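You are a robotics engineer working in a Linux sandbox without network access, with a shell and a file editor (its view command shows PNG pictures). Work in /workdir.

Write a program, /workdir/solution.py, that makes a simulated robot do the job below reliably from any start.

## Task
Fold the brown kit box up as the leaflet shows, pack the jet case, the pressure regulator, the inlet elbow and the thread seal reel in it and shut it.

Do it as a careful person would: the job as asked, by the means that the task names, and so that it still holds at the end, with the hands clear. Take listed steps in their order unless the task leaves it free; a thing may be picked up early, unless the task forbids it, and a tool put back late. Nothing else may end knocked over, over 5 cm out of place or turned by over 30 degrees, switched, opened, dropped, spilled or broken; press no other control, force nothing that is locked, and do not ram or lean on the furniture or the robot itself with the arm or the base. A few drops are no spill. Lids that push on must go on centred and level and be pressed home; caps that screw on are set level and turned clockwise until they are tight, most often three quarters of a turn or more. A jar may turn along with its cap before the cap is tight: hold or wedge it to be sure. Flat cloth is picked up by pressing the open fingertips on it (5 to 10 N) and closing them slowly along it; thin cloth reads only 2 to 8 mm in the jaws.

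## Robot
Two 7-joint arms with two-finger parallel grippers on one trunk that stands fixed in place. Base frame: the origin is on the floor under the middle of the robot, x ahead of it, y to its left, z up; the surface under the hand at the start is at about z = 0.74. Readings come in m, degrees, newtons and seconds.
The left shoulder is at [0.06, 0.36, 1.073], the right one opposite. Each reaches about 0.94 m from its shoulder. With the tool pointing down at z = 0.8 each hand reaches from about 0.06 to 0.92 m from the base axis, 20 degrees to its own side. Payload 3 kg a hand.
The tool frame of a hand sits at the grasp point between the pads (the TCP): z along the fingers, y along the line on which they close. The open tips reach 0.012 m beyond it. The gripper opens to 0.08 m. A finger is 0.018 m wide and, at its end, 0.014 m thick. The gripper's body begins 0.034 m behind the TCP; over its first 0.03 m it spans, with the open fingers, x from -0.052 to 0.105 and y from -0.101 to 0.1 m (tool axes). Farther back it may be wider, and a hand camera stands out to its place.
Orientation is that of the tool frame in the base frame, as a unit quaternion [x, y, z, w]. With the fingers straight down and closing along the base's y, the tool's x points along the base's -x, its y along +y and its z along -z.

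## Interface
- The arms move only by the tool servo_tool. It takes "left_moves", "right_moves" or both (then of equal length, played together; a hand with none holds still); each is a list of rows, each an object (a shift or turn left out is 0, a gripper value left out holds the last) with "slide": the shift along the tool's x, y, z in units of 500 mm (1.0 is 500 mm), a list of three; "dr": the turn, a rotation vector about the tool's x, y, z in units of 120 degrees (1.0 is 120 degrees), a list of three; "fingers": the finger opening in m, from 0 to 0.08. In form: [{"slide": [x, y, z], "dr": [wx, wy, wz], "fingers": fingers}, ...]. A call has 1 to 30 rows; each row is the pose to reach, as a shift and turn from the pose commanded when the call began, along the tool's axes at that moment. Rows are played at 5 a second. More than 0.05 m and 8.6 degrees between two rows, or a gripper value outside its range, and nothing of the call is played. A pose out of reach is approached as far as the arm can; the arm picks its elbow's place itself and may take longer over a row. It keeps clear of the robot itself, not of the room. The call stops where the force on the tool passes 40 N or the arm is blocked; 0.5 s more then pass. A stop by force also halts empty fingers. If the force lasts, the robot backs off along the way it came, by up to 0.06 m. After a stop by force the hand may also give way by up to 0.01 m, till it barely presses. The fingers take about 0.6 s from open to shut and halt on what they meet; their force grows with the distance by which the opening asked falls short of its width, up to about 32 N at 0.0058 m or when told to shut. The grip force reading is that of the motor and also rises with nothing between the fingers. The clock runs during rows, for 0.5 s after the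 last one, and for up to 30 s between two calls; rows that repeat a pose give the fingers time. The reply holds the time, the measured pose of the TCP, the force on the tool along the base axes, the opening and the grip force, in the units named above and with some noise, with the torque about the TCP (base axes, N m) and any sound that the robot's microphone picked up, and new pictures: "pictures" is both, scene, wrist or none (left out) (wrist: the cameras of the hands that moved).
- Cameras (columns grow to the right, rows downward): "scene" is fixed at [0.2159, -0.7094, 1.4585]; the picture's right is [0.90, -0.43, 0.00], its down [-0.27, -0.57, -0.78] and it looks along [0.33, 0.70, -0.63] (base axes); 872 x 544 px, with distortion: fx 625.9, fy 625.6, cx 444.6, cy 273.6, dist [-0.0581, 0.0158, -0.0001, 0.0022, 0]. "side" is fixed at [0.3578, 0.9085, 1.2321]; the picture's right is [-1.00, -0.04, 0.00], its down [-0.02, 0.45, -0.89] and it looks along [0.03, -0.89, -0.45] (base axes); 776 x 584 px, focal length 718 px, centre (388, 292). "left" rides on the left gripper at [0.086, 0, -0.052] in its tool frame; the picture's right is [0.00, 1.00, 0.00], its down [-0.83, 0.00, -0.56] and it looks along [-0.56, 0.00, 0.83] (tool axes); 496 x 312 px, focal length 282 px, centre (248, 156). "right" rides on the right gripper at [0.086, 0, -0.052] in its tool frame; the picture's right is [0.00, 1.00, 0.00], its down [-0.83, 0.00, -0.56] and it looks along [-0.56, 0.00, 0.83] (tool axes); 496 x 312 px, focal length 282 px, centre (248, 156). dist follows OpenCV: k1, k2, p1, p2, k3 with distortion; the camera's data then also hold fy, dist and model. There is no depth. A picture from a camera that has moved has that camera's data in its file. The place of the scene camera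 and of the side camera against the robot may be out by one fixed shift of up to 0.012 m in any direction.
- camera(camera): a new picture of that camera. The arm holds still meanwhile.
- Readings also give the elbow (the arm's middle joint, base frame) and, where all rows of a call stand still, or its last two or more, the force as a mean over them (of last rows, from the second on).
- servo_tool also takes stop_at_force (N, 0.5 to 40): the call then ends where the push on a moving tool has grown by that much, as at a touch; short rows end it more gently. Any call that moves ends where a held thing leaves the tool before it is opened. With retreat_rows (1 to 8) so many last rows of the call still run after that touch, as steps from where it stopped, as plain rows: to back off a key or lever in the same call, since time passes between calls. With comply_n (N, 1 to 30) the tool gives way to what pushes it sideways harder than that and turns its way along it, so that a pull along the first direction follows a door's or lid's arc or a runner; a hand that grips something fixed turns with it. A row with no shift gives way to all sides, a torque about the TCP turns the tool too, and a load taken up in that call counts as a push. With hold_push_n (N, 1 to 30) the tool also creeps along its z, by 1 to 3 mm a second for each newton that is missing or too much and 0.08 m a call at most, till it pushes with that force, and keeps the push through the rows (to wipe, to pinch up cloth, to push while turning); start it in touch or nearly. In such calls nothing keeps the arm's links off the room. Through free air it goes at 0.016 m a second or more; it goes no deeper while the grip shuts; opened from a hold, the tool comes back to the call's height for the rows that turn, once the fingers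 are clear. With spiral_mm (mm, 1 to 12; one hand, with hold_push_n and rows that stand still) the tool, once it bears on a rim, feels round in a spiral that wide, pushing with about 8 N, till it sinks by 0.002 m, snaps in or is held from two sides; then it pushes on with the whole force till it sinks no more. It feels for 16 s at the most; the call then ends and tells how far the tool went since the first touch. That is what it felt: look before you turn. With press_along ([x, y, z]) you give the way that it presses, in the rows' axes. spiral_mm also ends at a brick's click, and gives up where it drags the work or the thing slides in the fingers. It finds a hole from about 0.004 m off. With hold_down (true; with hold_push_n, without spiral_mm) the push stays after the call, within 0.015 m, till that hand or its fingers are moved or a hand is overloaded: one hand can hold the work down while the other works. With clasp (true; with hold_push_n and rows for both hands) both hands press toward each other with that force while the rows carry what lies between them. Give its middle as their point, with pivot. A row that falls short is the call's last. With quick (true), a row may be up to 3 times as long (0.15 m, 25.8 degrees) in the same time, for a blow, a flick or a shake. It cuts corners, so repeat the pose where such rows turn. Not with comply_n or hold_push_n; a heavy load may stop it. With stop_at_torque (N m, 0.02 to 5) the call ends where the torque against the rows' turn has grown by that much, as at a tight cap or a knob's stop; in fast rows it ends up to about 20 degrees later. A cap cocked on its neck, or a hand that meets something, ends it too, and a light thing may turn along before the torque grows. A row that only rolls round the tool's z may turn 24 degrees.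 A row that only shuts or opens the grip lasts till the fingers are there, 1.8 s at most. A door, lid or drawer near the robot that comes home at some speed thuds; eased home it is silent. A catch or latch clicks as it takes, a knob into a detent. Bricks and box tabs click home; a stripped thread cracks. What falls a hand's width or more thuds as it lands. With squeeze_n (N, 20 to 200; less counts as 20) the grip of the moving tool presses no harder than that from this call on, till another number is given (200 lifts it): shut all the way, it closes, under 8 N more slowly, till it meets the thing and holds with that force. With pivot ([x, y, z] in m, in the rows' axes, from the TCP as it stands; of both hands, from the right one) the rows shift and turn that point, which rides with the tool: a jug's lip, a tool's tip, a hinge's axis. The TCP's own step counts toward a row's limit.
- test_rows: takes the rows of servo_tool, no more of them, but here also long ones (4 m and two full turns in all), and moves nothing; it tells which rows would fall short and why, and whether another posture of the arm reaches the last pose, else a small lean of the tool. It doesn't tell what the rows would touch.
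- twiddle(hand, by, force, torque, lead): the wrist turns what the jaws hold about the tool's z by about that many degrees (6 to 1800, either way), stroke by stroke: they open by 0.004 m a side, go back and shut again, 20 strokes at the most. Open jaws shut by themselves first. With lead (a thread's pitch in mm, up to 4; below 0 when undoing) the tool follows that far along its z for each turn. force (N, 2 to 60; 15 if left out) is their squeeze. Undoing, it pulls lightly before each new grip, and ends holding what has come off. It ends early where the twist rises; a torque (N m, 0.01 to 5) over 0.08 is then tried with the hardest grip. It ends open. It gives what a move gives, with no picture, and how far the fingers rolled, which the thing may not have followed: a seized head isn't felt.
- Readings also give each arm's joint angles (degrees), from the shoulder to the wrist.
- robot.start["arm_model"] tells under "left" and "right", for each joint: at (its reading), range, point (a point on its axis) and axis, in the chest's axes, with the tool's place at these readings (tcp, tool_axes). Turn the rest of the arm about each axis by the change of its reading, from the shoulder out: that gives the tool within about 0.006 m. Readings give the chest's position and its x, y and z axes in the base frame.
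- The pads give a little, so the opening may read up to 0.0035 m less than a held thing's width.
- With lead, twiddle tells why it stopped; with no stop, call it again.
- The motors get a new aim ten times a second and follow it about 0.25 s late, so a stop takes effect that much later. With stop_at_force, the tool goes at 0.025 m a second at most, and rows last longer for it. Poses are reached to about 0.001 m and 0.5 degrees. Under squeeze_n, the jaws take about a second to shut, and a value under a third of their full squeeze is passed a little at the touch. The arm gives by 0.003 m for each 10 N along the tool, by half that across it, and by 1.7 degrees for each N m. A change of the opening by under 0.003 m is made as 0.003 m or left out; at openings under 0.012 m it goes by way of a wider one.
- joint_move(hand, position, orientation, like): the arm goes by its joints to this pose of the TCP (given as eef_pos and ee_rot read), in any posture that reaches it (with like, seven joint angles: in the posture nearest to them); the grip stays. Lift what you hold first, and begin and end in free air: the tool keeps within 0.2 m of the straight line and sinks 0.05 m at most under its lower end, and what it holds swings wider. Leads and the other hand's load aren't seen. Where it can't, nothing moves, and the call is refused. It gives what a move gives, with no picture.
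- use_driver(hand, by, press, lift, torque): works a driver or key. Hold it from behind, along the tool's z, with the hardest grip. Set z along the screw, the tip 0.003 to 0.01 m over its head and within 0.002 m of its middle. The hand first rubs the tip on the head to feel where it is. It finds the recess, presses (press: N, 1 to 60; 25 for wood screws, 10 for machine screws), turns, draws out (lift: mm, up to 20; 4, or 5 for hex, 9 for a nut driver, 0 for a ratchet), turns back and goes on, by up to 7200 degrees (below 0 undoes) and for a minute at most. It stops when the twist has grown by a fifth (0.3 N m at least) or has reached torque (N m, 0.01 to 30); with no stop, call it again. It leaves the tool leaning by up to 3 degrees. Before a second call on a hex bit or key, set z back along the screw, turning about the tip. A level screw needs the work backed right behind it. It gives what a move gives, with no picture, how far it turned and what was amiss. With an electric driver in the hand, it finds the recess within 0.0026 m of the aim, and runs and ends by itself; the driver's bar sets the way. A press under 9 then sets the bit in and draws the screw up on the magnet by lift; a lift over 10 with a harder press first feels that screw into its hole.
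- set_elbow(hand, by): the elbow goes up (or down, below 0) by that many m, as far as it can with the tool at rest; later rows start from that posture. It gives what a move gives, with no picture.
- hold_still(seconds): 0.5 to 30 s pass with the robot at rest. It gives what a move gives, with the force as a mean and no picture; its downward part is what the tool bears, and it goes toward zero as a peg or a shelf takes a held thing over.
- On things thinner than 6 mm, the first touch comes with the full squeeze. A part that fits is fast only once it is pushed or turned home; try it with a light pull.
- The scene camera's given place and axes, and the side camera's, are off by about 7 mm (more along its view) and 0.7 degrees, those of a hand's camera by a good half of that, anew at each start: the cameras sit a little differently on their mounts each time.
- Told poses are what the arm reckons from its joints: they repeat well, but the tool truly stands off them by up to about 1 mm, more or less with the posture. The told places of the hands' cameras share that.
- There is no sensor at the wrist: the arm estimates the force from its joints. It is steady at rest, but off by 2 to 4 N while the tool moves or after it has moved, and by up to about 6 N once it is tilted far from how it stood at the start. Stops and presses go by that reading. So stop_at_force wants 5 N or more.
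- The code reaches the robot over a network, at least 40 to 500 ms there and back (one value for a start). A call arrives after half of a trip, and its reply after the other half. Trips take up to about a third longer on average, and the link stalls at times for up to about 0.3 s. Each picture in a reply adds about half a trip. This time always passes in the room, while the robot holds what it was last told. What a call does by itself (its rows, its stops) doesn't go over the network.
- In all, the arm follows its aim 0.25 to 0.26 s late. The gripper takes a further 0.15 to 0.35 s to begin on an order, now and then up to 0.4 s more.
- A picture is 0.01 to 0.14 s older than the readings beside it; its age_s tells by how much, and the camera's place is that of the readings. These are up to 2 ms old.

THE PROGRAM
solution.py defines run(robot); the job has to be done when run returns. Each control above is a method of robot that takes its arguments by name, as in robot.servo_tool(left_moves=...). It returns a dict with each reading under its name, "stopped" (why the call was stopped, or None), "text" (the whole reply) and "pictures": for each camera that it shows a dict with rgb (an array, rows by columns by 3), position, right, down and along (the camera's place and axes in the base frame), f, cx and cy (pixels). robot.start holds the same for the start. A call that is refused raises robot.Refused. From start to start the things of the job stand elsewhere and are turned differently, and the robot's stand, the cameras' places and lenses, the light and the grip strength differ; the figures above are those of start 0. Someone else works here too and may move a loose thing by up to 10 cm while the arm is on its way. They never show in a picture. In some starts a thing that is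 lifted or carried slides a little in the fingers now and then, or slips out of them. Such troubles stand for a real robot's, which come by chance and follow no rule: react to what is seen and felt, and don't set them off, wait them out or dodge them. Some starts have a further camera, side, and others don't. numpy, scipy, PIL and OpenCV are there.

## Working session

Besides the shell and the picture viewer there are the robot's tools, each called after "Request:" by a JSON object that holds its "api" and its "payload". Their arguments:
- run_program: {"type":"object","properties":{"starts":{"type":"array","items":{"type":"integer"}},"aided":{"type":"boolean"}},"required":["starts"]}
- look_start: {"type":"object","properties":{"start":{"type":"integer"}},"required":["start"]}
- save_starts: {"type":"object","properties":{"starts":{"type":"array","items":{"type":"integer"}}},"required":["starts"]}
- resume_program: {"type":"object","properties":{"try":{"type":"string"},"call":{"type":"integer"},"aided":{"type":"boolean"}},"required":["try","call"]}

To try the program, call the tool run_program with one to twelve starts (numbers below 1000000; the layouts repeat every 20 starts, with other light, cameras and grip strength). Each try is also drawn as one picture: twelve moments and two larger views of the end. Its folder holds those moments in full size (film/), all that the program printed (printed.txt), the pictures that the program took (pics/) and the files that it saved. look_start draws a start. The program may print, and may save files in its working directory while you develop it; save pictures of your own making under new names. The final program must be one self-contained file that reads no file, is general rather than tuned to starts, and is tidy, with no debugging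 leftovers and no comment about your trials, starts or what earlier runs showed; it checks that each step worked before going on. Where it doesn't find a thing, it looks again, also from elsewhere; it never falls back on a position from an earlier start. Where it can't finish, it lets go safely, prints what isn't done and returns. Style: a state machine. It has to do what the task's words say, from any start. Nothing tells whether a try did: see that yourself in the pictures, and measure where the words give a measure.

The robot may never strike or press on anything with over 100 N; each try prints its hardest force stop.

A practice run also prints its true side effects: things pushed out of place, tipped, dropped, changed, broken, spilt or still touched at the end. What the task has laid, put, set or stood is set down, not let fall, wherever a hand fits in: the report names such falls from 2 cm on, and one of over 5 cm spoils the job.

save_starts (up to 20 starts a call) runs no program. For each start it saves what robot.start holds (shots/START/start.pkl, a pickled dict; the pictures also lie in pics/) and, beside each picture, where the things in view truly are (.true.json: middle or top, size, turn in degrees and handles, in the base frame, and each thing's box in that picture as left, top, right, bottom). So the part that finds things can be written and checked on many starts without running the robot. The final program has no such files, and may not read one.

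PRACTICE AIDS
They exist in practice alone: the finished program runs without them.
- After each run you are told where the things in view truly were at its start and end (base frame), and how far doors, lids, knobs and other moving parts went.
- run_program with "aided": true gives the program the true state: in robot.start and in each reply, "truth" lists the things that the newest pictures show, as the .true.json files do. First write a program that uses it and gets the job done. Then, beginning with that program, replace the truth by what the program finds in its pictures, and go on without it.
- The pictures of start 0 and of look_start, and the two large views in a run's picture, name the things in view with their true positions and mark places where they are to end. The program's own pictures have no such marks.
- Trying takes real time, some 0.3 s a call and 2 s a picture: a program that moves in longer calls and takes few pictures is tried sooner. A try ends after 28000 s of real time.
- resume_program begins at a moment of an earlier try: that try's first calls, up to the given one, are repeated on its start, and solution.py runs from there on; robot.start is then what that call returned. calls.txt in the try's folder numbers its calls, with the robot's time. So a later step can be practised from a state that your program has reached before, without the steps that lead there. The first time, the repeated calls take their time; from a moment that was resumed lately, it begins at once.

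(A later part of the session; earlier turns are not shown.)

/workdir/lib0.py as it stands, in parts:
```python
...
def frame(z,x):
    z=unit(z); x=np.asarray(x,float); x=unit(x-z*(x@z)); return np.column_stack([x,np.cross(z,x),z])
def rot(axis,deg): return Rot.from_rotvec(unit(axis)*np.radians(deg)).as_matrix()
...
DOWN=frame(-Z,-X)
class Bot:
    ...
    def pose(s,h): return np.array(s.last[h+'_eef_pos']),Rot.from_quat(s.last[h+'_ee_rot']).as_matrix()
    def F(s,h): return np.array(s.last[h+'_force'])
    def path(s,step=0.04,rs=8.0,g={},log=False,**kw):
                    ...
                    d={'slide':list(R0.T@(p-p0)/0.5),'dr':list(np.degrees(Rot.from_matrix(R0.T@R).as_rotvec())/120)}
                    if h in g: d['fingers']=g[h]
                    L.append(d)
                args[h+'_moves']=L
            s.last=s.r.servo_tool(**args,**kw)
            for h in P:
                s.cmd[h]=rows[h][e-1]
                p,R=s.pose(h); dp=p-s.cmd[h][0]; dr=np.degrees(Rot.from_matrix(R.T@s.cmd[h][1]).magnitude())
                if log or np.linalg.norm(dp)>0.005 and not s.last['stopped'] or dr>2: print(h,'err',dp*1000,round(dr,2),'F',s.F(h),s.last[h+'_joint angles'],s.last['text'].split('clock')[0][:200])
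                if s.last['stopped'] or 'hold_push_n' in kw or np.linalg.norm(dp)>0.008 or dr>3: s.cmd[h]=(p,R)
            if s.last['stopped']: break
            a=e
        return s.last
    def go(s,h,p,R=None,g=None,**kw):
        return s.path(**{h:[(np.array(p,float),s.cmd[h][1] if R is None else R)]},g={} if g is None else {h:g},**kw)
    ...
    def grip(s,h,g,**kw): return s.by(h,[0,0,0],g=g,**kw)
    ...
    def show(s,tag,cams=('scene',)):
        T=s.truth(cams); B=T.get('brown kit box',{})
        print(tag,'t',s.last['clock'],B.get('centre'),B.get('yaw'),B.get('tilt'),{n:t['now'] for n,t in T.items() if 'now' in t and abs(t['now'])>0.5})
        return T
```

Request:
{"api": "run_program", "payload": {"starts": [13], "aided": true}}

```text
start 13: the program ran to its end; ended at 102 s after 46 calls; force stops 0; side effects: kit box lid is still touched; picture: runs/004_start13/film.png
truly, at the start (base frame, m): brown kit box middle [0.565, -0.047, 0.741], turned 10.0 degrees; jet case middle [0.357, -0.238, 0.75], turned 70.0 degrees; brown kit box inside top [0.565, -0.045, 0.742], turned 10.0 degrees; pressure regulator middle [0.691, -0.398, 0.751], turned 170.0 degrees; inlet elbow middle [0.355, 0.31, 0.75], turned 160.0 degrees; thread seal reel middle [0.546, 0.339, 0.749], turned 58.0 degrees; brown kit box left front ear middle [0.463, -0.171, 0.741], turned to -0.0 degrees (shut 90.0, open 0.0); brown kit box right lid wing middle [0.639, 0.175, 0.741], turned to 0.0 degrees (shut 90.0, open 0.0); brown kit box lid flap middle [0.513, 0.246, 0.741], turned to 0.0 degrees (shut 90.0, open 0.0); brown kit box wall top middle [0.588, -0.176, 0.741], turned to -0.0 degrees (shut 90.0, open 0.0); brown kit box front wall middle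 [0.583, -0.149, 0.741], turned to -0.0 degrees (shut 90.0, open 0.0); brown kit box inner wall middle [0.593, -0.204, 0.741], turned to -0.0 degrees (shut 90.0, open 0.0); brown kit box left side middle [0.445, -0.068, 0.741], turned to 0.0 degrees (shut 90.0, open 0.0); brown kit box lid middle [0.53, 0.153, 0.741], turned to 0.0 degrees (shut 90.0, open 0.0); brown kit box right back ear middle [0.666, 0.076, 0.741], turned to 0.0 degrees (shut 90.0, open 0.0); brown kit box back wall middle [0.547, 0.055, 0.741], turned to -0.0 degrees (shut 90.0, open 0.0)
truly, at the end (base frame, m): brown kit box middle [0.57, -0.046, 0.741], turned 11.0 degrees; jet case middle [0.357, -0.238, 0.75], turned 70.0 degrees; brown kit box inside top [0.57, -0.044, 0.743], turned 11.0 degrees; pressure regulator middle [0.691, -0.398, 0.751], turned 170.0 degrees; inlet elbow middle [0.355, 0.31, 0.75], turned 160.0 degrees; thread seal reel middle [0.546, 0.339, 0.749], turned 58.0 degrees; brown kit box lid middle [0.533, 0.153, 0.741], turned to 0.1 degrees (shut 90.0, open 0.0); brown kit box back wall middle [0.551, 0.056, 0.741], turned to -0.0 degrees (shut 90.0, open 0.0); brown kit box left side middle [0.451, -0.068, 0.742], turned to 0.9 degrees (shut 90.0, open 0.0); brown kit box left lid wing middle [0.422, 0.136, 0.741], turned to 0.2 degrees (shut 90.0, open 0.0); brown kit box right lid wing middle [0.642, 0.177, 0.741], turned to 0.1 degrees (shut 90.0, open 0.0); brown kit box lid flap middle [0.515, 0.246, 0.741], turned to 0.0 degrees (shut 90.0, open 0.0); brown kit box left back ear middle [0.432, 0.033, 0.742], turned to 0.3 degrees (shut 90.0, open 0.0); brown kit box right back ear middle [0.67, 0.078, 0.742], turned to 0.4 degrees (shut 90.0, open 0.0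); brown kit box left front ear middle [0.47, -0.171, 0.742], turned to 0.0 degrees (shut 90.0, open 0.0); brown kit box front wall middle [0.59, -0.148, 0.741], turned to -0.0 degrees (shut 90.0, open 0.0)
truly, parts that move: brown kit box left front ear turns from 90 (shut) to 0 (open) degrees: -0 at the start, -0 to -0 on the way, 0 at the end; brown kit box right lid wing turns from 90 (shut) to 0 (open) degrees: 0 at the start, 0 to 0.1 on the way, 0.1 at the end; brown kit box lid flap turns from 90 (shut) to 0 (open) degrees: 0 at the start, 0 to 0 on the way, 0 at the end; brown kit box wall top turns from 90 (shut) to 0 (open) degrees: -0 at the start, -0 to -0 on the way, -0 at the end; brown kit box front wall turns from 90 (shut) to 0 (open) degrees: -0 at the start, -0 to -0 on the way, -0 at the end; brown kit box inner wall turns from 90 (shut) to 0 (open) degrees: -0 at the start, -0 to -0 on the way, 0 at the end; brown kit box left side turns from 90 (shut) to 0 (open) degrees: 0 at the start, 0 to 3 on the way, 0.9 at the end; brown kit box lid turns from 90 (shut) to 0 (open) degrees: 0 at the start, 0 to 2.6 on the way, 0.1 at the end
 side': 0.8}
right err [-0.3771  0.3006 -0.0744] 0.17 F [0.4 1.  0.5] [21.0, 43.4, 7.2, 97.9, -6.1, 41.5, -68.9] 
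('at', 60) t 17.6 [0.563, -0.048, 0.741] 9.0 0 {'right side': 0.8}
right err [ 0.086  -0.1092  0.6666] 0.26 F [-2.7  1.5  2.3] [20.9, 47.7, 7.0, 92.3, -6.3, 42.8, -69.4] 
('rel', 60) t 19.9 [0.563, -0.048, 0.741] 9.0 0 {'right side': 0.8}
right err [-0.2448 -0.1729 -0.1334] 0.17 F [1.5 1.3 0.5] [20.8, 40.1, 7.7, 103.2, -6.3, 39.5, -68.1] 
('at', 90) t 22.1 [0.563, -0.048, 0.741] 9.0 0 {'right side': 0.8}
right err [-0.214   0.2908 -0.0334] 0.26 F [-1.6  0.5  2.1] [20.6, 47.7, 7.3, 92.4, -6.7, 42.8, -69.2] 
('rel', 90) t 24.4 [0.563, -0.048, 0.741] 9.0 0 {'right side': 0.8}
right err [ 0.147  -0.3764  0.3789] 0.26 F [0.  1.6 2.2] [20.5, 38.7, 8.2, 106.3, -6.8, 37.9, -67.5] 
('at', 110) t 28.3 [0.563, -0.048, 0.741] 9.0 0 {'right side': 0.8}
right err [-0.114   0.0908  0.0666] 0.26 F [-1.3  0.7  0.8] [20.2, 47.7, 7.8, 92.4, -7.1, 42.8, -69.0] 
('rel', 110) t 31.9 [0.563, -0.048, 0.741] 9.0 0 {'right side': 0.8}
right err [ 0.0369 -0.3269  0.2249] 0.17 F [1.7 1.  0.6] [20.3, 38.1, 8.6, 109.0, -7.4, 35.9, -66.6] 
('at', 130) t 35.8 [0.563, -0.048, 0.741] 9.0 0 {'right side': 0.8}
right err [-0.214  -0.4092  0.4666] 0.26 F [0.  0.2 1.6] [21.1, 47.6, 6.8, 92.5, -6.1, 42.7, -69.6] 
('rel', 130) t 39.7 [0.563, -0.048, 0.741] 9.0 0 {'right side': 0.8}
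20s t 40.8 [0.563, -0.048, 0.741] 9.0 0 {'right side': 0.8}
right err [ 0.4785  0.2423 -0.0334] 0.04 F [0.2 0.7 0.6] [22.5, 8.9, 11.6, 142.3, -6.2, 26.8, -60.5] 
right err [0.2785 0.1423 0.5666] 0.15 F [-0.1  0.   2.9] [27.1, 28.1, 5.0, 138.7, -16.2, 11.5, -52.7] 
right err [-0.5228 -0.9865  0.1666] 0.4 F [-5.  -0.4  3.2] [26.3, 28.6, 5.5, 137.6, -15.9, 12.4, -53.4] 
right err [-0.7848 -1.2206 -1.1334] 0.34 F [-5.5 -2.4 -1.1] [27.7, 28.3, 4.3, 137.5, -13.9, 12.6, -55.0] 
lift t 69.0 [0.567, -0.047, 0.742] 10.0 0 {'left side': 1.4}
right err [-1.124  -1.4152 -1.4334] 0.34 F [-6.7 -2.3 -1.4] [27.0, 27.3, 5.0, 137.3, -13.6, 13.9, -55.6] 
lift t 70.7 [0.57, -0.045, 0.747] 11.0 3 {'left side': 3.0, 'lid': 2.6}
right err [ 0.6993  0.4763 -0.4334] 0.04 F [-2.1 -0.1  0.4] [23.0, 32.7, 6.8, 123.5, -11.9, 22.2, -60.3] 
('at', 150) t 75.6 [0.571, -0.046, 0.741] 11.0 0 {'left side': 0.9}
right err [ 0.768   0.9015 -0.1334] 0.04 F [ 0.2 -0.1  2. ] [25.7, 26.0, 6.2, 137.0, -13.9, 15.3, -55.3] 
('rel', 150) t 79.8 [0.571, -0.046, 0.741] 11.0 0 {'left side': 0.9}
20s t 81.1 [0.57, -0.046, 0.741] 11.0 0 {'left side': 0.9}
```

```bash
cd /workdir; cat $(ls -d runs/* | tail -1)/printed.txt | cut -c1-150 | head -32
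```

```text
left err [-0.0798 -0.4173  0.    ] 0.37 F [ 1.7 -0.2 -0.8] [9.8, 20.8, 16.1, 130.6, -11.7, 30.0, -45.0] 
right err [ 0.0124 -0.1612  0.2   ] 0.25 F [ 0.3 -0.4  0.6] [10.2, 18.7, 6.8, 113.9, -2.9, 47.4, -81.6] 
left err [-0.8798 -0.3173  0.1   ] 0.37 F [ 0.4 -0.4  1.5] [13.3, 32.3, 11.4, 127.9, -17.4, 21.4, -40.8] 
left err [-0.9798 -0.2173  0.7   ] 0.37 F [0.5 0.7 0.7] [13.6, 32.9, 11.0, 127.8, -17.7, 20.8, -40.5] 
left err [-0.8798 -0.2173  6.5   ] 0.32 F [-4.   3.7 14.4] [13.6, 33.0, 11.0, 127.7, -17.7, 20.7, -40.5] 
[-4.0, 3.7, 14.4]
right err [ 0.2756 -0.5499 -0.0334] 0.29 F [ 0.  -0.3  1.5] [19.5, 40.2, 8.7, 89.3, -5.9, 53.6, -70.0] 
right err [-0.6244 -0.3499  0.8666] 0.17 F [-0.1 -1.1  0.7] [20.1, 52.6, 7.8, 86.7, -7.7, 43.6, -69.2] 
right err [ 1.2768 -0.2212  0.5666] 0.32 F [4.4 0.5 0.6] [20.1, 51.8, 7.7, 88.4, -7.8, 42.5, -69.0] 
right err [ 2.3389 -1.4871  0.5666] 0.35 F [ 7.2 -1.5 -1.4] [21.2, 50.9, 6.4, 89.2, -6.2, 42.4, -69.6] 
lift t 13.0 [0.564, -0.048, 0.742] 9.0 0 {'right side': 2.8}
right err [-0.1219 -0.1925  0.4666] 0.26 F [ 0.4 -0.6 -1. ] [21.1, 49.3, 6.7, 91.1, -6.2, 42.5, -69.7] 
lift t 14.9 [0.563, -0.048, 0.741] 9.0 0 {'right side': 0.8}
right err [-0.3771  0.3006 -0.0744] 0.17 F [0.4 1.  0.5] [21.0, 43.4, 7.2, 97.9, -6.1, 41.5, -68.9] 
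('at', 60) t 17.6 [0.563, -0.048, 0.741] 9.0 0 {'right side': 0.8}
right err [ 0.086  -0.1092  0.6666] 0.26 F [-2.7  1.5  2.3] [20.9, 47.7, 7.0, 92.3, -6.3, 42.8, -69.4] 
('rel', 60) t 19.9 [0.563, -0.048, 0.741] 9.0 0 {'right side': 0.8}
right err [-0.2448 -0.1729 -0.1334] 0.17 F [1.5 1.3 0.5] [20.8, 40.1, 7.7, 103.2, -6.3, 39.5, -68.1] 
('at', 90) t 22.1 [0.563, -0.048, 0.741] 9.0 0 {'right side': 0.8}
right err [-0.214   0.2908 -0.0334] 0.26 F [-1.6  0.5  2.1] [20.6, 47.7, 7.3, 92.4, -6.7, 42.8, -69.2] 
('rel', 90) t 24.4 [0.563, -0.048, 0.741] 9.0 0 {'right side': 0.8}
right err [ 0.147  -0.3764  0.3789] 0.26 F [0.  1.6 2.2] [20.5, 38.7, 8.2, 106.3, -6.8, 37.9, -67.5] 
('at', 110) t 28.3 [0.563, -0.048, 0.741] 9.0 0 {'right side': 0.8}
right err [-0.114   0.0908  0.0666] 0.26 F [-1.3  0.7  0.8] [20.2, 47.7, 7.8, 92.4, -7.1, 42.8, -69.0] 
('rel', 110) t 31.9 [0.563, -0.048, 0.741] 9.0 0 {'right side': 0.8}
right err [ 0.0369 -0.3269  0.2249] 0.17 F [1.7 1.  0.6] [20.3, 38.1, 8.6, 109.0, -7.4, 35.9, -66.6] 
('at', 130) t 35.8 [0.563, -0.048, 0.741] 9.0 0 {'right side': 0.8}
right err [-0.214  -0.4092  0.4666] 0.26 F [0.  0.2 1.6] [21.1, 47.6, 6.8, 92.5, -6.1, 42.7, -69.6] 
('rel', 130) t 39.7 [0.563, -0.048, 0.741] 9.0 0 {'right side': 0.8}
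20s t 40.8 [0.563, -0.048, 0.741] 9.0 0 {'right side': 0.8}
right err [ 0.4785  0.2423 -0.0334] 0.04 F [0.2 0.7 0.6] [22.5, 8.9, 11.6, 142.3, -6.2, 26.8, -60.5] 
right err [0.2785 0.1423 0.5666] 0.15 F [-0.1  0.   2.9] [27.1, 28.1, 5.0, 138.7, -16.2, 11.5, -52.7] 
```

```bash
cd /workdir
sed -i "s/np.array(s.last\[h+'_force'\])/np.array(s.last[h+'_force'])/; s/print(h,'err',dp\*1000,round(dr,2),'F',s.F(h),s.last\[h+'_joint angles'\],s.last\['text'\].split('clock')\[0\]\[:200\])/print(h[0],'err',(dp*1000).round(1),round(dr,1),'F',s.F(h),s.last['text'].split('chest axes')[1].split(']]')[1].replace(chr(10),' ')[:200])/" lib0.py
cat > e3.py <<'EOF'
def run(robot):
    b=Bot(robot)
    T={t['name'].replace('brown kit box ',''):t for t in robot.start['truth']}
    B=T['brown kit box']; C=np.array(B['centre']); C[2]=0.74; RB=rot(Z,B['yaw'])
    W=lambda *p: C+RB@np.array(p)
    RL=RB@DOWN@rot(Y,-5)
    b.path(left=[(W(0,0.09,0.1),RL)],right=[(W(0.05,-0.15,0.2),RB@rot(X,30)@frame(-Z,Y))],log=True)
    b.go('left',W(0,0.09,0.02))
    b.go('left',W(0,0.09,0.0085),step=0.002,log=True)
    for sx in (1,-1):
        RR=RB@rot(Y,3*sx)@rot(X,30)@frame(-Z,Y)
        ys=np.sign((RR[:,1]@RB[:,0])*sx)
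        def tcp(x,z,y=-0.05):
            return W(x,y,z)-RR@np.array([-0.0088,ys*0.04,0.012])
        b.go('right',tcp(sx*0.152,0.1),RR,log=True)
        b.go('right',tcp(sx*0.152,0.006))
        b.go('right',tcp(sx*0.152,-0.001),step=0.002,log=True)
        b.go('right',tcp(sx*0.143,-0.001),step=0.002,log=True)
        def arc(a,r): return (tcp(sx*(0.096+r*np.cos(np.radians(a))),-0.001+r*np.sin(np.radians(a))),RR)
        b.path(right=[arc(a,0.047) for a in np.linspace(0,15,5)],step=0.003,log=True)
        b.show('lift')
        b.path(right=[arc(a,0.046) for a in np.linspace(20,45,6)],step=0.005,log=True)
        b.show('lift')
        b.path(right=[(b.cmd['right'][0]+RB@[sx*0.02,0,0],RR)],step=0.005); b.show('rel')
        for A in ((70,90,110,130) if sx>0 else (150,)):
            pts=[(tcp(sx*(0.096+0.042*np.cos(np.radians(a))+0.002*np.sin(np.radians(a))),0.002+0.042*np.sin(np.radians(a))),RR) for a in np.linspace(45,A,8)]
            b.path(right=pts,step=0.006,log=True)
            b.show(('at',A))
            b.path(right=[(p+RB@np.array([sx*0.004,0,0]),R) for p,R in pts[::-1]],step=0.006)
            b.show(('rel',A))
        b.go('right',tcp(sx*0.14,0.1))
        robot.hold_still(seconds=20)
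        b.show('20s')
EOF
cat lib0.py e3.py > solution.py
```

```text
(no output)
```

Request:
{"api": "run_program", "payload": {"starts": [13], "aided": true}}

```text
start 13: the program ran to its end; ended at 106 s after 49 calls; force stops 0; side effects: kit box is still touched; kit box lid is still touched; picture: runs/005_start13/film.png
truly, at the start (base frame, m): brown kit box middle [0.565, -0.047, 0.741], turned 10.0 degrees; jet case middle [0.357, -0.238, 0.75], turned 70.0 degrees; brown kit box inside top [0.565, -0.045, 0.742], turned 10.0 degrees; pressure regulator middle [0.691, -0.398, 0.751], turned 170.0 degrees; inlet elbow middle [0.355, 0.31, 0.75], turned 160.0 degrees; thread seal reel middle [0.546, 0.339, 0.749], turned 58.0 degrees; brown kit box left front ear middle [0.463, -0.171, 0.741], turned to -0.0 degrees (shut 90.0, open 0.0); brown kit box right lid wing middle [0.639, 0.175, 0.741], turned to 0.0 degrees (shut 90.0, open 0.0); brown kit box lid flap middle [0.513, 0.246, 0.741], turned to 0.0 degrees (shut 90.0, open 0.0); brown kit box wall top middle [0.588, -0.176, 0.741], turned to -0.0 degrees (shut 90.0, open 0.0); brown kit box front wall middle [0.583, -0.149, 0.741], turned to -0.0 degrees (shut 90.0, open 0.0); brown kit box inner wall middle [0.593, -0.204, 0.741], turned to -0.0 degrees (shut 90.0, open 0.0); brown kit box left side middle [0.445, -0.068, 0.741], turned to 0.0 degrees (shut 90.0, open 0.0); brown kit box lid middle [0.53, 0.153, 0.741], turned to 0.0 degrees (shut 90.0, open 0.0); brown kit box right back ear middle [0.666, 0.076, 0.741], turned to 0.0 degrees (shut 90.0, open 0.0); brown kit box back wall middle [0.547, 0.055, 0.741], turned to -0.0 degrees (shut 90.0, open 0.0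)
truly, at the end (base frame, m): brown kit box middle [0.567, -0.047, 0.741], turned 10.0 degrees; jet case middle [0.357, -0.238, 0.75], turned 70.0 degrees; brown kit box inside top [0.567, -0.045, 0.742], turned 10.0 degrees; pressure regulator middle [0.691, -0.398, 0.751], turned 170.0 degrees; inlet elbow middle [0.355, 0.31, 0.75], turned 160.0 degrees; thread seal reel middle [0.546, 0.339, 0.749], turned 58.0 degrees; brown kit box back wall middle [0.549, 0.055, 0.741], turned to -0.0 degrees (shut 90.0, open 0.0); brown kit box lid middle [0.532, 0.152, 0.741], turned to 0.0 degrees (shut 90.0, open 0.0); brown kit box left back ear middle [0.43, 0.033, 0.741], turned to 0.0 degrees (shut 90.0, open 0.0); brown kit box right back ear middle [0.668, 0.076, 0.745], turned to 0.0 degrees (shut 90.0, open 0.0); brown kit box left side middle [0.448, -0.068, 0.741], turned to 0.1 degrees (shut 90.0, open 0.0); brown kit box left front ear middle [0.466, -0.171, 0.741], turned to 0.0 degrees (shut 90.0, open 0.0); brown kit box right side middle [0.687, -0.025, 0.746], turned to 9.7 degrees (shut 90.0, open 0.0); brown kit box left lid wing middle [0.421, 0.136, 0.741], turned to 0.1 degrees (shut 90.0, open 0.0); brown kit box right lid wing middle [0.641, 0.176, 0.741], turned to 0.2 degrees (shut 90.0, open 0.0); brown kit box front wall middle [0.586, -0.149, 0.741], turned to -0.0 degrees (shut 90.0, open 0.0)
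truly, parts that move: brown kit box left front ear turns from 90 (shut) to 0 (open) degrees: -0 at the start, -0 to -0 on the way, 0 at the end; brown kit box right lid wing turns from 90 (shut) to 0 (open) degrees: 0 at the start, 0 to 0.2 on the way, 0.2 at the end; brown kit box lid flap turns from 90 (shut) to 0 (open) degrees: 0 at the start, 0 to 0 on the way, 0 at the end; brown kit box wall top turns from 90 (shut) to 0 (open) degrees: -0 at the start, -0 to -0 on the way, -0 at the end; brown kit box front wall turns from 90 (shut) to 0 (open) degrees: -0 at the start, -0 to -0 on the way, -0 at the end; brown kit box inner wall turns from 90 (shut) to 0 (open) degrees: -0 at the start, -0 to -0 on the way, -0 at the end; brown kit box left side turns from 90 (shut) to 0 (open) degrees: 0 at the start, 0 to 0.2 on the way, 0.1 at the end; brown kit box lid turns from 90 (shut) to 0 (open) degrees: 0 at the start, 0 to 0 on the way, 0 at the end
l err [0.2 0.2 0.1] 0.1 F [ 0.7  0.2 -0.5] 
r err [-0.4 -0.1  0.1] 0.1 F [-0.9 -0.3  1. ] 
l err [ 0.2 -0.1  7.2] 0.2 F [-1.4  1.5 16.5] 
r err [-0.7 -0.  -0.1] 0.1 F [-1.2  0.2  2.1] 
r err [-0.  -0.   1.8] 0.5 F [-1.2 -1.6  5.4] 
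r err [ 2.6 -0.4  1.5] 0.8 F [ 7.7 -0.4  2.6] 
r err [ 2.2 -1.5 -0.2] 0.5 F [ 8.1 -1.7 -1. ] 
lift t 13.4 [0.564, -0.048, 0.741] 9.0 0 {'right side': 11.6}
r err [ 0.2 -0.3 -0.2] 0.2 F [ 0.3 -1.4 -0.3] 
lift t 15.3 [0.563, -0.048, 0.741] 9.0 0 {'right side': 9.7}
rel t 16.8 [0.563, -0.048, 0.741] 9.0 0 {'right side': 9.7}
r err [-0.1 -0.1  0.1] 0.3 F [-0.3  0.7  1.5] 
('at', 70) t 19.7 [0.563, -0.048, 0.741] 9.0 0 {'right side': 9.7}
('rel', 70) t 21.9 [0.563, -0.048, 0.741] 9.0 0 {'right side': 9.7}
r err [0.1 0.2 0.2] 0.3 F [ 0.9 -0.1  1.7] 
('at', 90) t 24.2 [0.563, -0.048, 0.741] 9.0 0 {'right side': 9.7}
('rel', 90) t 26.5 [0.563, -0.048, 0.741] 9.0 0 {'right side': 9.7}
r err [-0.3 -0.1  0.6] 0.3 F [0.1 0.7 1.7] 
('at', 110) t 30.2 [0.563, -0.048, 0.741] 9.0 0 {'right side': 9.7}
('rel', 110) t 33.9 [0.563, -0.048, 0.741] 9.0 0 {'right side': 9.7}
r err [-0.2 -0.3  0.4] 0.3 F [0.9 0.7 0.7] 
('at', 130) t 37.6 [0.563, -0.048, 0.741] 9.0 0 {'right side': 9.7}
('rel', 130) t 41.3 [0.563, -0.048, 0.741] 9.0 0 {'right side': 9.7}
20s t 42.4 [0.563, -0.048, 0.741] 9.0 0 {'right side': 9.7}
r err [-0.1  0.4 -0.4] 0.1 F [ 0.5 -0.6  1.8] 
r err [0.6 0.1 1.7] 0.4 F [1.9 1.  7.1] 
r err [-3.7 -0.7  0.8] 1.3 F [-10.5  -5.8   8.6] 
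r err [ 0.2 -0.7 -0.2] 0.1 F [-0.3  0.4  0.5] 
lift t 72.8 [0.568, -0.047, 0.741] 10.0 0 {'right side': 9.7}
r err [ 0.1  0.1 -0.3] 0.1 F [-0.8 -0.4  1.6] 
lift t 74.7 [0.568, -0.047, 0.741] 10.0 0 {'right side': 9.7}
rel t 76.2 [0.568, -0.047, 0.741] 10.0 0 {'right side': 9.7}
r err [ 0.  -0.1  1.3] 0.6 F [-2.7 -0.4  6.8] 
('at', 150) t 80.5 [0.568, -0.047, 0.741] 10.0 0 {'right side': 9.7}
('rel', 150) t 84.1 [0.568, -0.047, 0.741] 10.0 0 {'right side': 9.7}
20s t 85.2 [0.567, -0.047, 0.741] 10.0 0 {'right side': 9.7}
```

```bash
cd /workdir; cat $(ls -d runs/* | tail -1)/printed.txt | cut -c1-150 | head -28
```

```text
l err [0.2 0.2 0.1] 0.1 F [ 0.7  0.2 -0.5] 
r err [-0.4 -0.1  0.1] 0.1 F [-0.9 -0.3  1. ] 
l err [ 0.2 -0.1  7.2] 0.2 F [-1.4  1.5 16.5] 
r err [-0.7 -0.  -0.1] 0.1 F [-1.2  0.2  2.1] 
r err [-0.  -0.   1.8] 0.5 F [-1.2 -1.6  5.4] 
r err [ 2.6 -0.4  1.5] 0.8 F [ 7.7 -0.4  2.6] 
r err [ 2.2 -1.5 -0.2] 0.5 F [ 8.1 -1.7 -1. ] 
lift t 13.4 [0.564, -0.048, 0.741] 9.0 0 {'right side': 11.6}
r err [ 0.2 -0.3 -0.2] 0.2 F [ 0.3 -1.4 -0.3] 
lift t 15.3 [0.563, -0.048, 0.741] 9.0 0 {'right side': 9.7}
rel t 16.8 [0.563, -0.048, 0.741] 9.0 0 {'right side': 9.7}
r err [-0.1 -0.1  0.1] 0.3 F [-0.3  0.7  1.5] 
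('at', 70) t 19.7 [0.563, -0.048, 0.741] 9.0 0 {'right side': 9.7}
('rel', 70) t 21.9 [0.563, -0.048, 0.741] 9.0 0 {'right side': 9.7}
r err [0.1 0.2 0.2] 0.3 F [ 0.9 -0.1  1.7] 
('at', 90) t 24.2 [0.563, -0.048, 0.741] 9.0 0 {'right side': 9.7}
('rel', 90) t 26.5 [0.563, -0.048, 0.741] 9.0 0 {'right side': 9.7}
r err [-0.3 -0.1  0.6] 0.3 F [0.1 0.7 1.7] 
('at', 110) t 30.2 [0.563, -0.048, 0.741] 9.0 0 {'right side': 9.7}
('rel', 110) t 33.9 [0.563, -0.048, 0.741] 9.0 0 {'right side': 9.7}
r err [-0.2 -0.3  0.4] 0.3 F [0.9 0.7 0.7] 
('at', 130) t 37.6 [0.563, -0.048, 0.741] 9.0 0 {'right side': 9.7}
('rel', 130) t 41.3 [0.563, -0.048, 0.741] 9.0 0 {'right side': 9.7}
20s t 42.4 [0.563, -0.048, 0.741] 9.0 0 {'right side': 9.7}
r err [-0.1  0.4 -0.4] 0.1 F [ 0.5 -0.6  1.8] 
r err [0.6 0.1 1.7] 0.4 F [1.9 1.  7.1] 
r err [-3.7 -0.7  0.8] 1.3 F [-10.5  -5.8   8.6] 
r err [ 0.2 -0.7 -0.2] 0.1 F [-0.3  0.4  0.5] 
```

```bash
cd /workdir
cat > e4.py <<'EOF'
def run(robot):
    b=Bot(robot)
    T={t['name'].replace('brown kit box ',''):t for t in robot.start['truth']}
    B=T['brown kit box']; C=np.array(B['centre']); C[2]=0.74; RB=rot(Z,B['yaw'])
    W=lambda *p: C+RB@np.array(p)
    RL=RB@DOWN; RR=RL
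    sx=1
    def tcp(x,z,y=-0.02): return W(x+sx*0.009,y,z+0.0123)
    b.path(left=[(W(-0.06,0.01,0.1),RL)],right=[(tcp(0.152,0.1),RR)],g={'right':0.0})
    b.go('left',W(-0.06,0.01,0.02))
    b.go('left',W(-0.06,0.01,0.0085),step=0.002,log=True)
    def arc(a,r,dz=0): return (tcp(sx*(0.096+r*np.cos(np.radians(a))),dz+r*np.sin(np.radians(a))),RR)
    b.go('right',tcp(sx*0.152,0.006))
    b.go('right',tcp(sx*0.152,-0.0005),step=0.002,log=True)
    b.go('right',tcp(sx*0.143,-0.0005),step=0.002,log=True)
    b.path(right=[arc(a,0.047,-0.0005) for a in np.linspace(0,12,4)],step=0.004,log=True)
    b.show('lift')
    b.go('right',tcp(sx*0.152,0.009)); b.go('right',tcp(sx*0.150,0.001),step=0.004)
    b.path(right=[arc(a,0.048,-0.006) for a in np.linspace(10,65,12)],step=0.005,log=True)
    b.show('lift')
    b.go('right',tcp(0.14,0.06)); T=b.show('rel')
    b.path(left=[(W(-0.06,0.01,0.1),RL),(W(-0.06,0.3,0.2),RL)])
    a0=T['right side']['now']
    C=np.array(T['brown kit box']['centre']); C[2]=0.74
    def pin(a,r=0.045):
        d=np.array([np.cos(np.radians(a)),0,np.sin(np.radians(a))])
        return (W(*(np.array([0.096,0,0.001])+r*d)),RB@frame(-d,-Y))
    b.path(right=[(tcp(0.14,0.1),RR),pin(a0,0.1)],g={'right':0.03})
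    b.path(right=[pin(a0)],step=0.01); b.grip('right',0.0,log=True); print(b.last['right_gripper_width'])
    for A in (90,105,120):
        b.path(right=[pin(a) for a in np.linspace(a0,A,6)],log=True); print(b.last['right_wrist_torque'])
        b.show(('at',A))
        b.grip('right',0.06)
        T=b.show(('rel',A))
        a0=T['right side']['now']
        if A<120: b.path(right=[pin(a0)]); b.grip('right',0.0)
    robot.hold_still(seconds=20)
    b.show('20s')
EOF
cat lib0.py e4.py > solution.py
```

```text
(no output)
```

Request:
{"api": "run_program", "payload": {"starts": [13], "aided": true}}

```text
start 13: the program crashed; ended at 24 s after 17 calls; force stops 0; side effects: none; picture: runs/006_start13/film.png
truly, at the start (base frame, m): brown kit box middle [0.565, -0.047, 0.741], turned 10.0 degrees; jet case middle [0.357, -0.238, 0.75], turned 70.0 degrees; brown kit box inside top [0.565, -0.045, 0.742], turned 10.0 degrees; pressure regulator middle [0.691, -0.398, 0.751], turned 170.0 degrees; inlet elbow middle [0.355, 0.31, 0.75], turned 160.0 degrees; thread seal reel middle [0.546, 0.339, 0.749], turned 58.0 degrees; brown kit box left front ear middle [0.463, -0.171, 0.741], turned to -0.0 degrees (shut 90.0, open 0.0); brown kit box right lid wing middle [0.639, 0.175, 0.741], turned to 0.0 degrees (shut 90.0, open 0.0); brown kit box lid flap middle [0.513, 0.246, 0.741], turned to 0.0 degrees (shut 90.0, open 0.0); brown kit box wall top middle [0.588, -0.176, 0.741], turned to -0.0 degrees (shut 90.0, open 0.0); brown kit box front wall middle [0.583, -0.149, 0.741], turned to -0.0 degrees (shut 90.0, open 0.0); brown kit box inner wall middle [0.593, -0.204, 0.741], turned to -0.0 degrees (shut 90.0, open 0.0); brown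 kit box left side middle [0.445, -0.068, 0.741], turned to 0.0 degrees (shut 90.0, open 0.0); brown kit box lid middle [0.53, 0.153, 0.741], turned to 0.0 degrees (shut 90.0, open 0.0); brown kit box right back ear middle [0.666, 0.076, 0.741], turned to 0.0 degrees (shut 90.0, open 0.0); brown kit box back wall middle [0.547, 0.055, 0.741], turned to -0.0 degrees (shut 90.0, open 0.0)
truly, at the end (base frame, m): brown kit box middle [0.566, -0.048, 0.741], turned 10.0 degrees; jet case middle [0.357, -0.238, 0.75], turned 70.0 degrees; brown kit box inside top [0.565, -0.046, 0.742], turned 10.0 degrees; pressure regulator middle [0.691, -0.398, 0.751], turned 170.0 degrees; inlet elbow middle [0.355, 0.31, 0.75], turned 160.0 degrees; thread seal reel middle [0.546, 0.339, 0.749], turned 58.0 degrees; brown kit box right side middle [0.685, -0.026, 0.741], turned to 0.0 degrees (shut 90.0, open 0.0); leaflet middle [0.843, -0.083, 0.873], turned -91.0 degrees; brown kit box right front ear middle [0.703, -0.129, 0.741], turned to 0.0 degrees (shut 90.0, open 0.0); brown kit box right back ear middle [0.667, 0.075, 0.741], turned to 0.1 degrees (shut 90.0, open 0.0); brown kit box front wall middle [0.584, -0.15, 0.741], turned to 0.0 degrees (shut 90.0, open 0.0); brown kit box lid flap middle [0.514, 0.245, 0.741], turned to -0.0 degrees (shut 90.0, open 0.0); brown kit box wall top middle [0.589, -0.177, 0.741], turned to -0.0 degrees (shut 90.0, open 0.0); brown kit box back wall middle [0.548, 0.054, 0.741], turned to 0.0 degrees (shut 90.0, open 0.0); brown kit box left lid wing middle [0.42, 0.136, 0.741], turned to 0.0 degrees (shut 90.0, open 0.0); brown kit box lid middle [0.53, 0.152, 0.741], turned to -0.0 degrees (shut 90.0, open 0.0)
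truly, parts that move: brown kit box left front ear turns from 90 (shut) to 0 (open) degrees: -0 at the start, -0 to -0 on the way, 0 at the end; brown kit box right lid wing turns from 90 (shut) to 0 (open) degrees: 0 at the start, 0 to 0 on the way, 0 at the end; brown kit box lid flap turns from 90 (shut) to 0 (open) degrees: 0 at the start, 0 to 0 on the way, -0 at the end; brown kit box wall top turns from 90 (shut) to 0 (open) degrees: -0 at the start, -0 to -0 on the way, -0 at the end; brown kit box front wall turns from 90 (shut) to 0 (open) degrees: -0 at the start, -0 to -0 on the way, 0 at the end; brown kit box inner wall turns from 90 (shut) to 0 (open) degrees: -0 at the start, -0 to -0 on the way, -0 at the end; brown kit box left side turns from 90 (shut) to 0 (open) degrees: 0 at the start, 0 to 0.1 on the way, 0.1 at the end; brown kit box lid turns from 90 (shut) to 0 (open) degrees: 0 at the start, 0 to 0 on the way, -0 at the end
l err [33.8 96.8 40.8] 2.9 F [ 0.8 -0.7  1. ] 
r err [-48.2 -29.4  27.4] 1.9 F [-0.7  0.   1.3] 
l err [-0.6  0.2  6.6] 0.1 F [-3.5  4.8 16. ] 
r err [-2.2 -2.3  2.3] 0.7 F [-0.8 -0.7  1.4] 
r err [-1.4 -1.7  3.1] 0.7 F [2.3 0.3 2.9] 
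r err [-1.7 -1.9  2.2] 0.6 F [ 0.3 -0.2 -0.9] 
lift t 14.9 [0.566, -0.048, 0.741] 10.0 0 {}
r err [ 19.3   1.3 -16.7] 0.5 F [ 0.3 -0.4 -0.5] 
lift t 18.9 [0.566, -0.048, 0.741] 10.0 0 {}
rel t 19.8 [0.566, -0.048, 0.741] 10.0 0 {}
r err [-35.7 -23.5  93.9] 101.7 F [-1.4  0.1  1.3] 
Traceback (most recent call last):
  File "solution.py", line 92, in run
    b.path(right=[(tcp(0.14,0.1),RR),pin(a0,0.1)],g={'right':0.03})
    ~~~~~~^^^^^^^^^^^^^^^^^^^^^^^^^^^^^^^^^^^^^^^^^^^^^^^^^^^^^^^^^
  File "solution.py", line 42, in path
    s.last=s.r.servo_tool(**args,**kw)
           ~~~~~~~~~~~~~~^^^^^^^^^^^^^
Refused: row 1 steps farther than a row can; nothing moved
```

```bash
cd /workdir; cat > e5.py <<'EOF'
def run(robot):
    b=Bot(robot)
    P=np.array([0.55,0.0,0.95])
    b.go('right',[0.5,-0.4,1.0],DOWN)
    b.go('left',P,DOWN,g=0.0)
    first=True
    for name,RL,RR,d in [('y DOWN DOWN',DOWN,DOWN,-Y),('x+ DOWN DOWN',DOWN,DOWN,X),('x- DOWN DOWN',DOWN,DOWN,-X),
            ('y block block',frame(-Z,Y),frame(-Z,-Y),-Y),('y block block t20',rot(X,-20)@frame(-Z,Y),rot(X,20)@frame(-Z,-Y),-Y),
            ('y block block t45',rot(X,-45)@frame(-Z,Y),rot(X,45)@frame(-Z,-Y),-Y),('y end block',DOWN,frame(-Z,-Y),-Y),
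            ('y end end t25',rot(X,-25)@DOWN,rot(X,25)@DOWN,-Y)]:
        b.go('left',P,RL)
        b.go('right',[0.55+d[0]*0.27,-0.33,0.97],RR,g=0.0)
        D=0.27
        b.go('right',P+d*D,RR)
        p0,R0=b.cmd['right']
        r=robot.test_rows(right_moves=[{'slide':list(R0.T@(-d*0.009*i)/0.5)} for i in range(1,30)])
        print(name,r['text'][:330] if first else r['text'][:100])
        if first:
            print(r.keys())
            r=b.go('right',P,RR,step=0.02); print(r['stopped'],'|',r['text'].split('chest axes')[1][40:],b.pose('right')[0]-P)
            r=robot.hold_still(seconds=1);print(np.array(r['right_eef_pos'])-P)
        first=False
        b.go('right',P+d*D,RR)
        b.go('right',[0.55+d[0]*0.27,-0.33,0.97],RR,g=0.0)
EOF
cat lib0.py e5.py > solution.py
```

```text
(no output)
```

Request:
{"api": "run_program", "payload": {"starts": [9]}}

```text
start 9: the program ran to its end; ended at 84 s after 52 calls; force stops 1, the hardest at 44 N; side effects: none; picture: runs/007_start9/film.png
truly, at the start (base frame, m): brown kit box middle [0.631, -0.043, 0.741], turned 21.0 degrees; jet case middle [0.503, -0.292, 0.75], turned -107.0 degrees; brown kit box inside top [0.631, -0.042, 0.742], turned 21.0 degrees; pressure regulator middle [0.718, -0.318, 0.751], turned -6.0 degrees; inlet elbow middle [0.501, 0.358, 0.75], turned 65.0 degrees; thread seal reel middle [0.634, 0.318, 0.749], turned -111.0 degrees; brown kit box left front ear middle [0.555, -0.184, 0.741], turned to -0.0 degrees (shut 90.0, open 0.0); brown kit box right lid wing middle [0.663, 0.189, 0.741], turned to 0.0 degrees (shut 90.0, open 0.0); brown kit box left side middle [0.517, -0.086, 0.741], turned to 0.0 degrees (shut 90.0, open 0.0); brown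 kit box inner wall middle [0.688, -0.192, 0.741], turned to -0.0 degrees (shut 90.0, open 0.0); brown kit box wall top middle [0.678, -0.166, 0.741], turned to -0.0 degrees (shut 90.0, open 0.0); brown kit box front wall middle [0.668, -0.14, 0.741], turned to -0.0 degrees (shut 90.0, open 0.0); brown kit box lid middle [0.559, 0.146, 0.741], turned to 0.0 degrees (shut 90.0, open 0.0); brown kit box lid flap middle [0.526, 0.235, 0.741], turned to 0.0 degrees (shut 90.0, open 0.0); brown kit box right back ear middle [0.708, 0.096, 0.741], turned to 0.0 degrees (shut 90.0, open 0.0); brown kit box back wall middle [0.594, 0.053, 0.741], turned to -0.0 degrees (shut 90.0, open 0.0)
truly, at the end (base frame, m): brown kit box middle [0.631, -0.043, 0.741], turned 21.0 degrees; jet case middle [0.503, -0.292, 0.75], turned -107.0 degrees; brown kit box inside top [0.631, -0.042, 0.742], turned 21.0 degrees; pressure regulator middle [0.718, -0.318, 0.751], turned -6.0 degrees; inlet elbow middle [0.501, 0.358, 0.75], turned 65.0 degrees; thread seal reel middle [0.634, 0.318, 0.749], turned -111.0 degrees; brown kit box back wall middle [0.594, 0.053, 0.741], turned to -0.0 degrees (shut 90.0, open 0.0); brown kit box left back ear middle [0.481, 0.01, 0.741], turned to 0.0 degrees (shut 90.0, open 0.0); brown kit box left side middle [0.517, -0.086, 0.741], turned to 0.0 degrees (shut 90.0, open 0.0); brown kit box left lid wing middle [0.454, 0.11, 0.741], turned to 0.0 degrees (shut 90.0, open 0.0); brown kit box lid middle [0.559, 0.146, 0.741], turned to 0.0 degrees (shut 90.0, open 0.0); brown kit box left front ear middle [0.555, -0.184, 0.741], turned to -0.0 degrees (shut 90.0, open 0.0); brown kit box front wall middle [0.668, -0.14, 0.741], turned to -0.0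 degrees (shut 90.0, open 0.0); brown kit box right back ear middle [0.708, 0.096, 0.741], turned to 0.0 degrees (shut 90.0, open 0.0); brown kit box right side middle [0.745, 0.0, 0.741], turned to 0.0 degrees (shut 90.0, open 0.0); brown kit box wall top middle [0.678, -0.166, 0.741], turned to -0.0 degrees (shut 90.0, open 0.0)
truly, parts that move: brown kit box left front ear turns from 90 (shut) to 0 (open) degrees: -0 at the start, -0 to -0 on the way, -0 at the end; brown kit box right lid wing turns from 90 (shut) to 0 (open) degrees: 0 at the start, 0 to 0 on the way, 0 at the end; brown kit box left side turns from 90 (shut) to 0 (open) degrees: 0 at the start, 0 to 0 on the way, 0 at the end; brown kit box inner wall turns from 90 (shut) to 0 (open) degrees: -0 at the start, -0 to -0 on the way, -0 at the end; brown kit box wall top turns from 90 (shut) to 0 (open) degrees: -0 at the start, -0 to -0 on the way, -0 at the end; brown kit box front wall turns from 90 (shut) to 0 (open) degrees: -0 at the start, -0 to -0 on the way, -0 at the end; brown kit box lid turns from 90 (shut) to 0 (open) degrees: 0 at the start, 0 to 0 on the way, 0 at the end; brown kit box lid flap turns from 90 (shut) to 0 (open) degrees: 0 at the start, 0 to 0 on the way, 0 at the end
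y DOWN DOWN right hand would fall short: row 20, 21, 22, 23, 24, 25, 26, 27, 28, 29 (row 20: the arm would meet the other arm; short by 0.009 m and 0.0 degrees; no clear posture reaches the last pose from here)
dict_keys(['stopped', 'text', 'right hand would fall short', 'pictures'])
r err [   6.9 -175.2   -3.4] 5.4 F [ 1.5 -3.7 -1.2]  stops so far: 1, the hardest at 44 N stopped in row 7 (right hand): the force on the tool passed its limit at 44 N (the readings are from after the stop) (hand on the other arm); the commanded pose i
stopped in row 7 (right hand): the force on the tool passed its limit at 44 N (the readings are from after the stop) (hand on the other arm); the commanded pose is now the measured one | , 0.0007], [0.0001, -0.0007, 1.0]]
stops so far: 1, the hardest at 44 N
stopped in row 7 (right hand): the force on the tool passed its limit at 44 N (the readings are from after the stop) (hand on the other arm); the commanded pose is now the measured one [ 0.0069 -0.1752 -0.0034]
[ 0.0054 -0.174  -0.0022]
r err [-1.8  2.4  4. ] 1.0 F [-1.5  1.4  0.3]  stops so far: 1, the hardest at 44 N
l err [ 6.9 18.7 -1.8] 4.6 F [-0.4 -1.7 -2.3]  stops so far: 1, the hardest at 44 N
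r err [-1.6  1.6  6.5] 0.8 F [-1.5 -0.5 -2.1]  stops so far: 1, the hardest at 44 N
r err [ -3.1 -96.2   8.5] 1.2 F [-1.3  0.6  0.5]  stops so far: 1, the hardest at 44 N
x+ DOWN DOWN every row is in reach
r err [ -3.4 -94.5   7.9] 1.2 F [ 0.1  0.5 -0.7]  stops so far: 1, the hardest at 44 N
r err [ 9.9 -0.1 -0.3] 0.3 F [-0.2  1.4 -0.5]  stops so far: 1, the hardest at 44 N
x- DOWN DOWN right hand would fall short: row 5, 6, 7, 8, 9, 10, 11, 12, 13, 14, 15, 16, 17, 18, 19, 20, 21, 22, 
r err [ 1.5 25.  -0.3] 0.6 F [-0.1  0.  -0.2]  stops so far: 1, the hardest at 44 N
y block block right hand would fall short: row 14, 15, 16, 17, 18, 19, 20, 21, 22, 23, 24, 25, 26, 27, 28, 29 (row
y block block t20 right hand would fall short: row 22, 23, 24, 25, 26, 27, 28, 29 (row 22: the arm would meet the othe
y block block t45 every row is in reach
y end block right hand would fall short: row 13, 14, 15, 16, 17, 18, 19, 20, 21, 22, 23, 24, 25, 26, 27, 28, 29 
y end end t25 right hand would fall short: row 23, 24, 25, 26, 27, 28, 29 (row 23: the arm would meet the other ar
```

```bash
cd /workdir
cat > e4.py <<'EOF'
def run(robot):
    b=Bot(robot)
    T={t['name'].replace('brown kit box ',''):t for t in robot.start['truth']}
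    B=T['brown kit box']; C=np.array(B['centre']); C[2]=0.74; RB=rot(Z,B['yaw'])
    W=lambda *p: C+RB@np.array(p)
    RL=RB@rot(X,-40)@frame(-Z,-Y); RR=RB@DOWN
    sx=1
    def tcp(x,z,y=-0.045): return W(x+sx*0.009,y,z+0.0123)
    def hold(z): return W(-0.02,0.035,z)-RL@np.array([-0.0088,0,0.0123])
    b.path(left=[(hold(0.1),RL)],right=[(tcp(0.152,0.15,-0.15),RR)],g={'right':0.0})
    b.go('left',hold(0.008))
    b.go('left',hold(-0.004),step=0.002,log=True)
    def arc(a,r,dz=0): return (tcp(sx*(0.096+r*np.cos(np.radians(a))),dz+r*np.sin(np.radians(a))),RR)
    b.go('right',tcp(sx*0.152,0.006))
    b.go('right',tcp(sx*0.152,-0.0005),step=0.002,log=True)
    b.go('right',tcp(sx*0.143,-0.0005),step=0.002,log=True)
    b.path(right=[arc(a,0.047,-0.0005) for a in np.linspace(0,12,4)],step=0.004,log=True)
    b.show('lift')
    b.go('right',tcp(sx*0.152,0.009)); b.go('right',tcp(sx*0.150,0.001),step=0.004)
    b.path(right=[arc(a,0.048,-0.006) for a in np.linspace(10,70,12)],step=0.005,log=True)
    b.show('lift')
    b.go('right',tcp(0.14,0.06)); T=b.show('rel')
    b.path(left=[(hold(0.1),RL),(W(-0.06,0.3,0.2),RL)])
    a0=T['right side']['now']
    if a0<50: return
    C=np.array(T['brown kit box']['centre']); C[2]=0.74
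    def pin(a,r=0.045):
        d=np.array([np.cos(np.radians(a)),0,np.sin(np.radians(a))])
        return (W(*(np.array([0.096,0,0.001])+r*d)),RB@frame(-d,Y))
    b.path(right=[(tcp(0.14,0.1),RR),pin(a0,0.1)],g={'right':0.03})
    b.path(right=[pin(a0)],step=0.01); b.grip('right',0.0,log=True); print(b.last['right_gripper_width'])
    for A in (90,105,120):
        b.path(right=[pin(a) for a in np.linspace(a0,A,6)],log=True); print(b.last['right_wrist_torque'])
        b.show(('at',A))
        b.grip('right',0.06)
        T=b.show(('rel',A))
        a0=T['right side']['now']
        if A<120: b.path(right=[pin(a0)]); b.grip('right',0.0)
    robot.hold_still(seconds=20)
    b.show('20s')
EOF
cat lib0.py e4.py > solution.py
```

```text
(no output)
```

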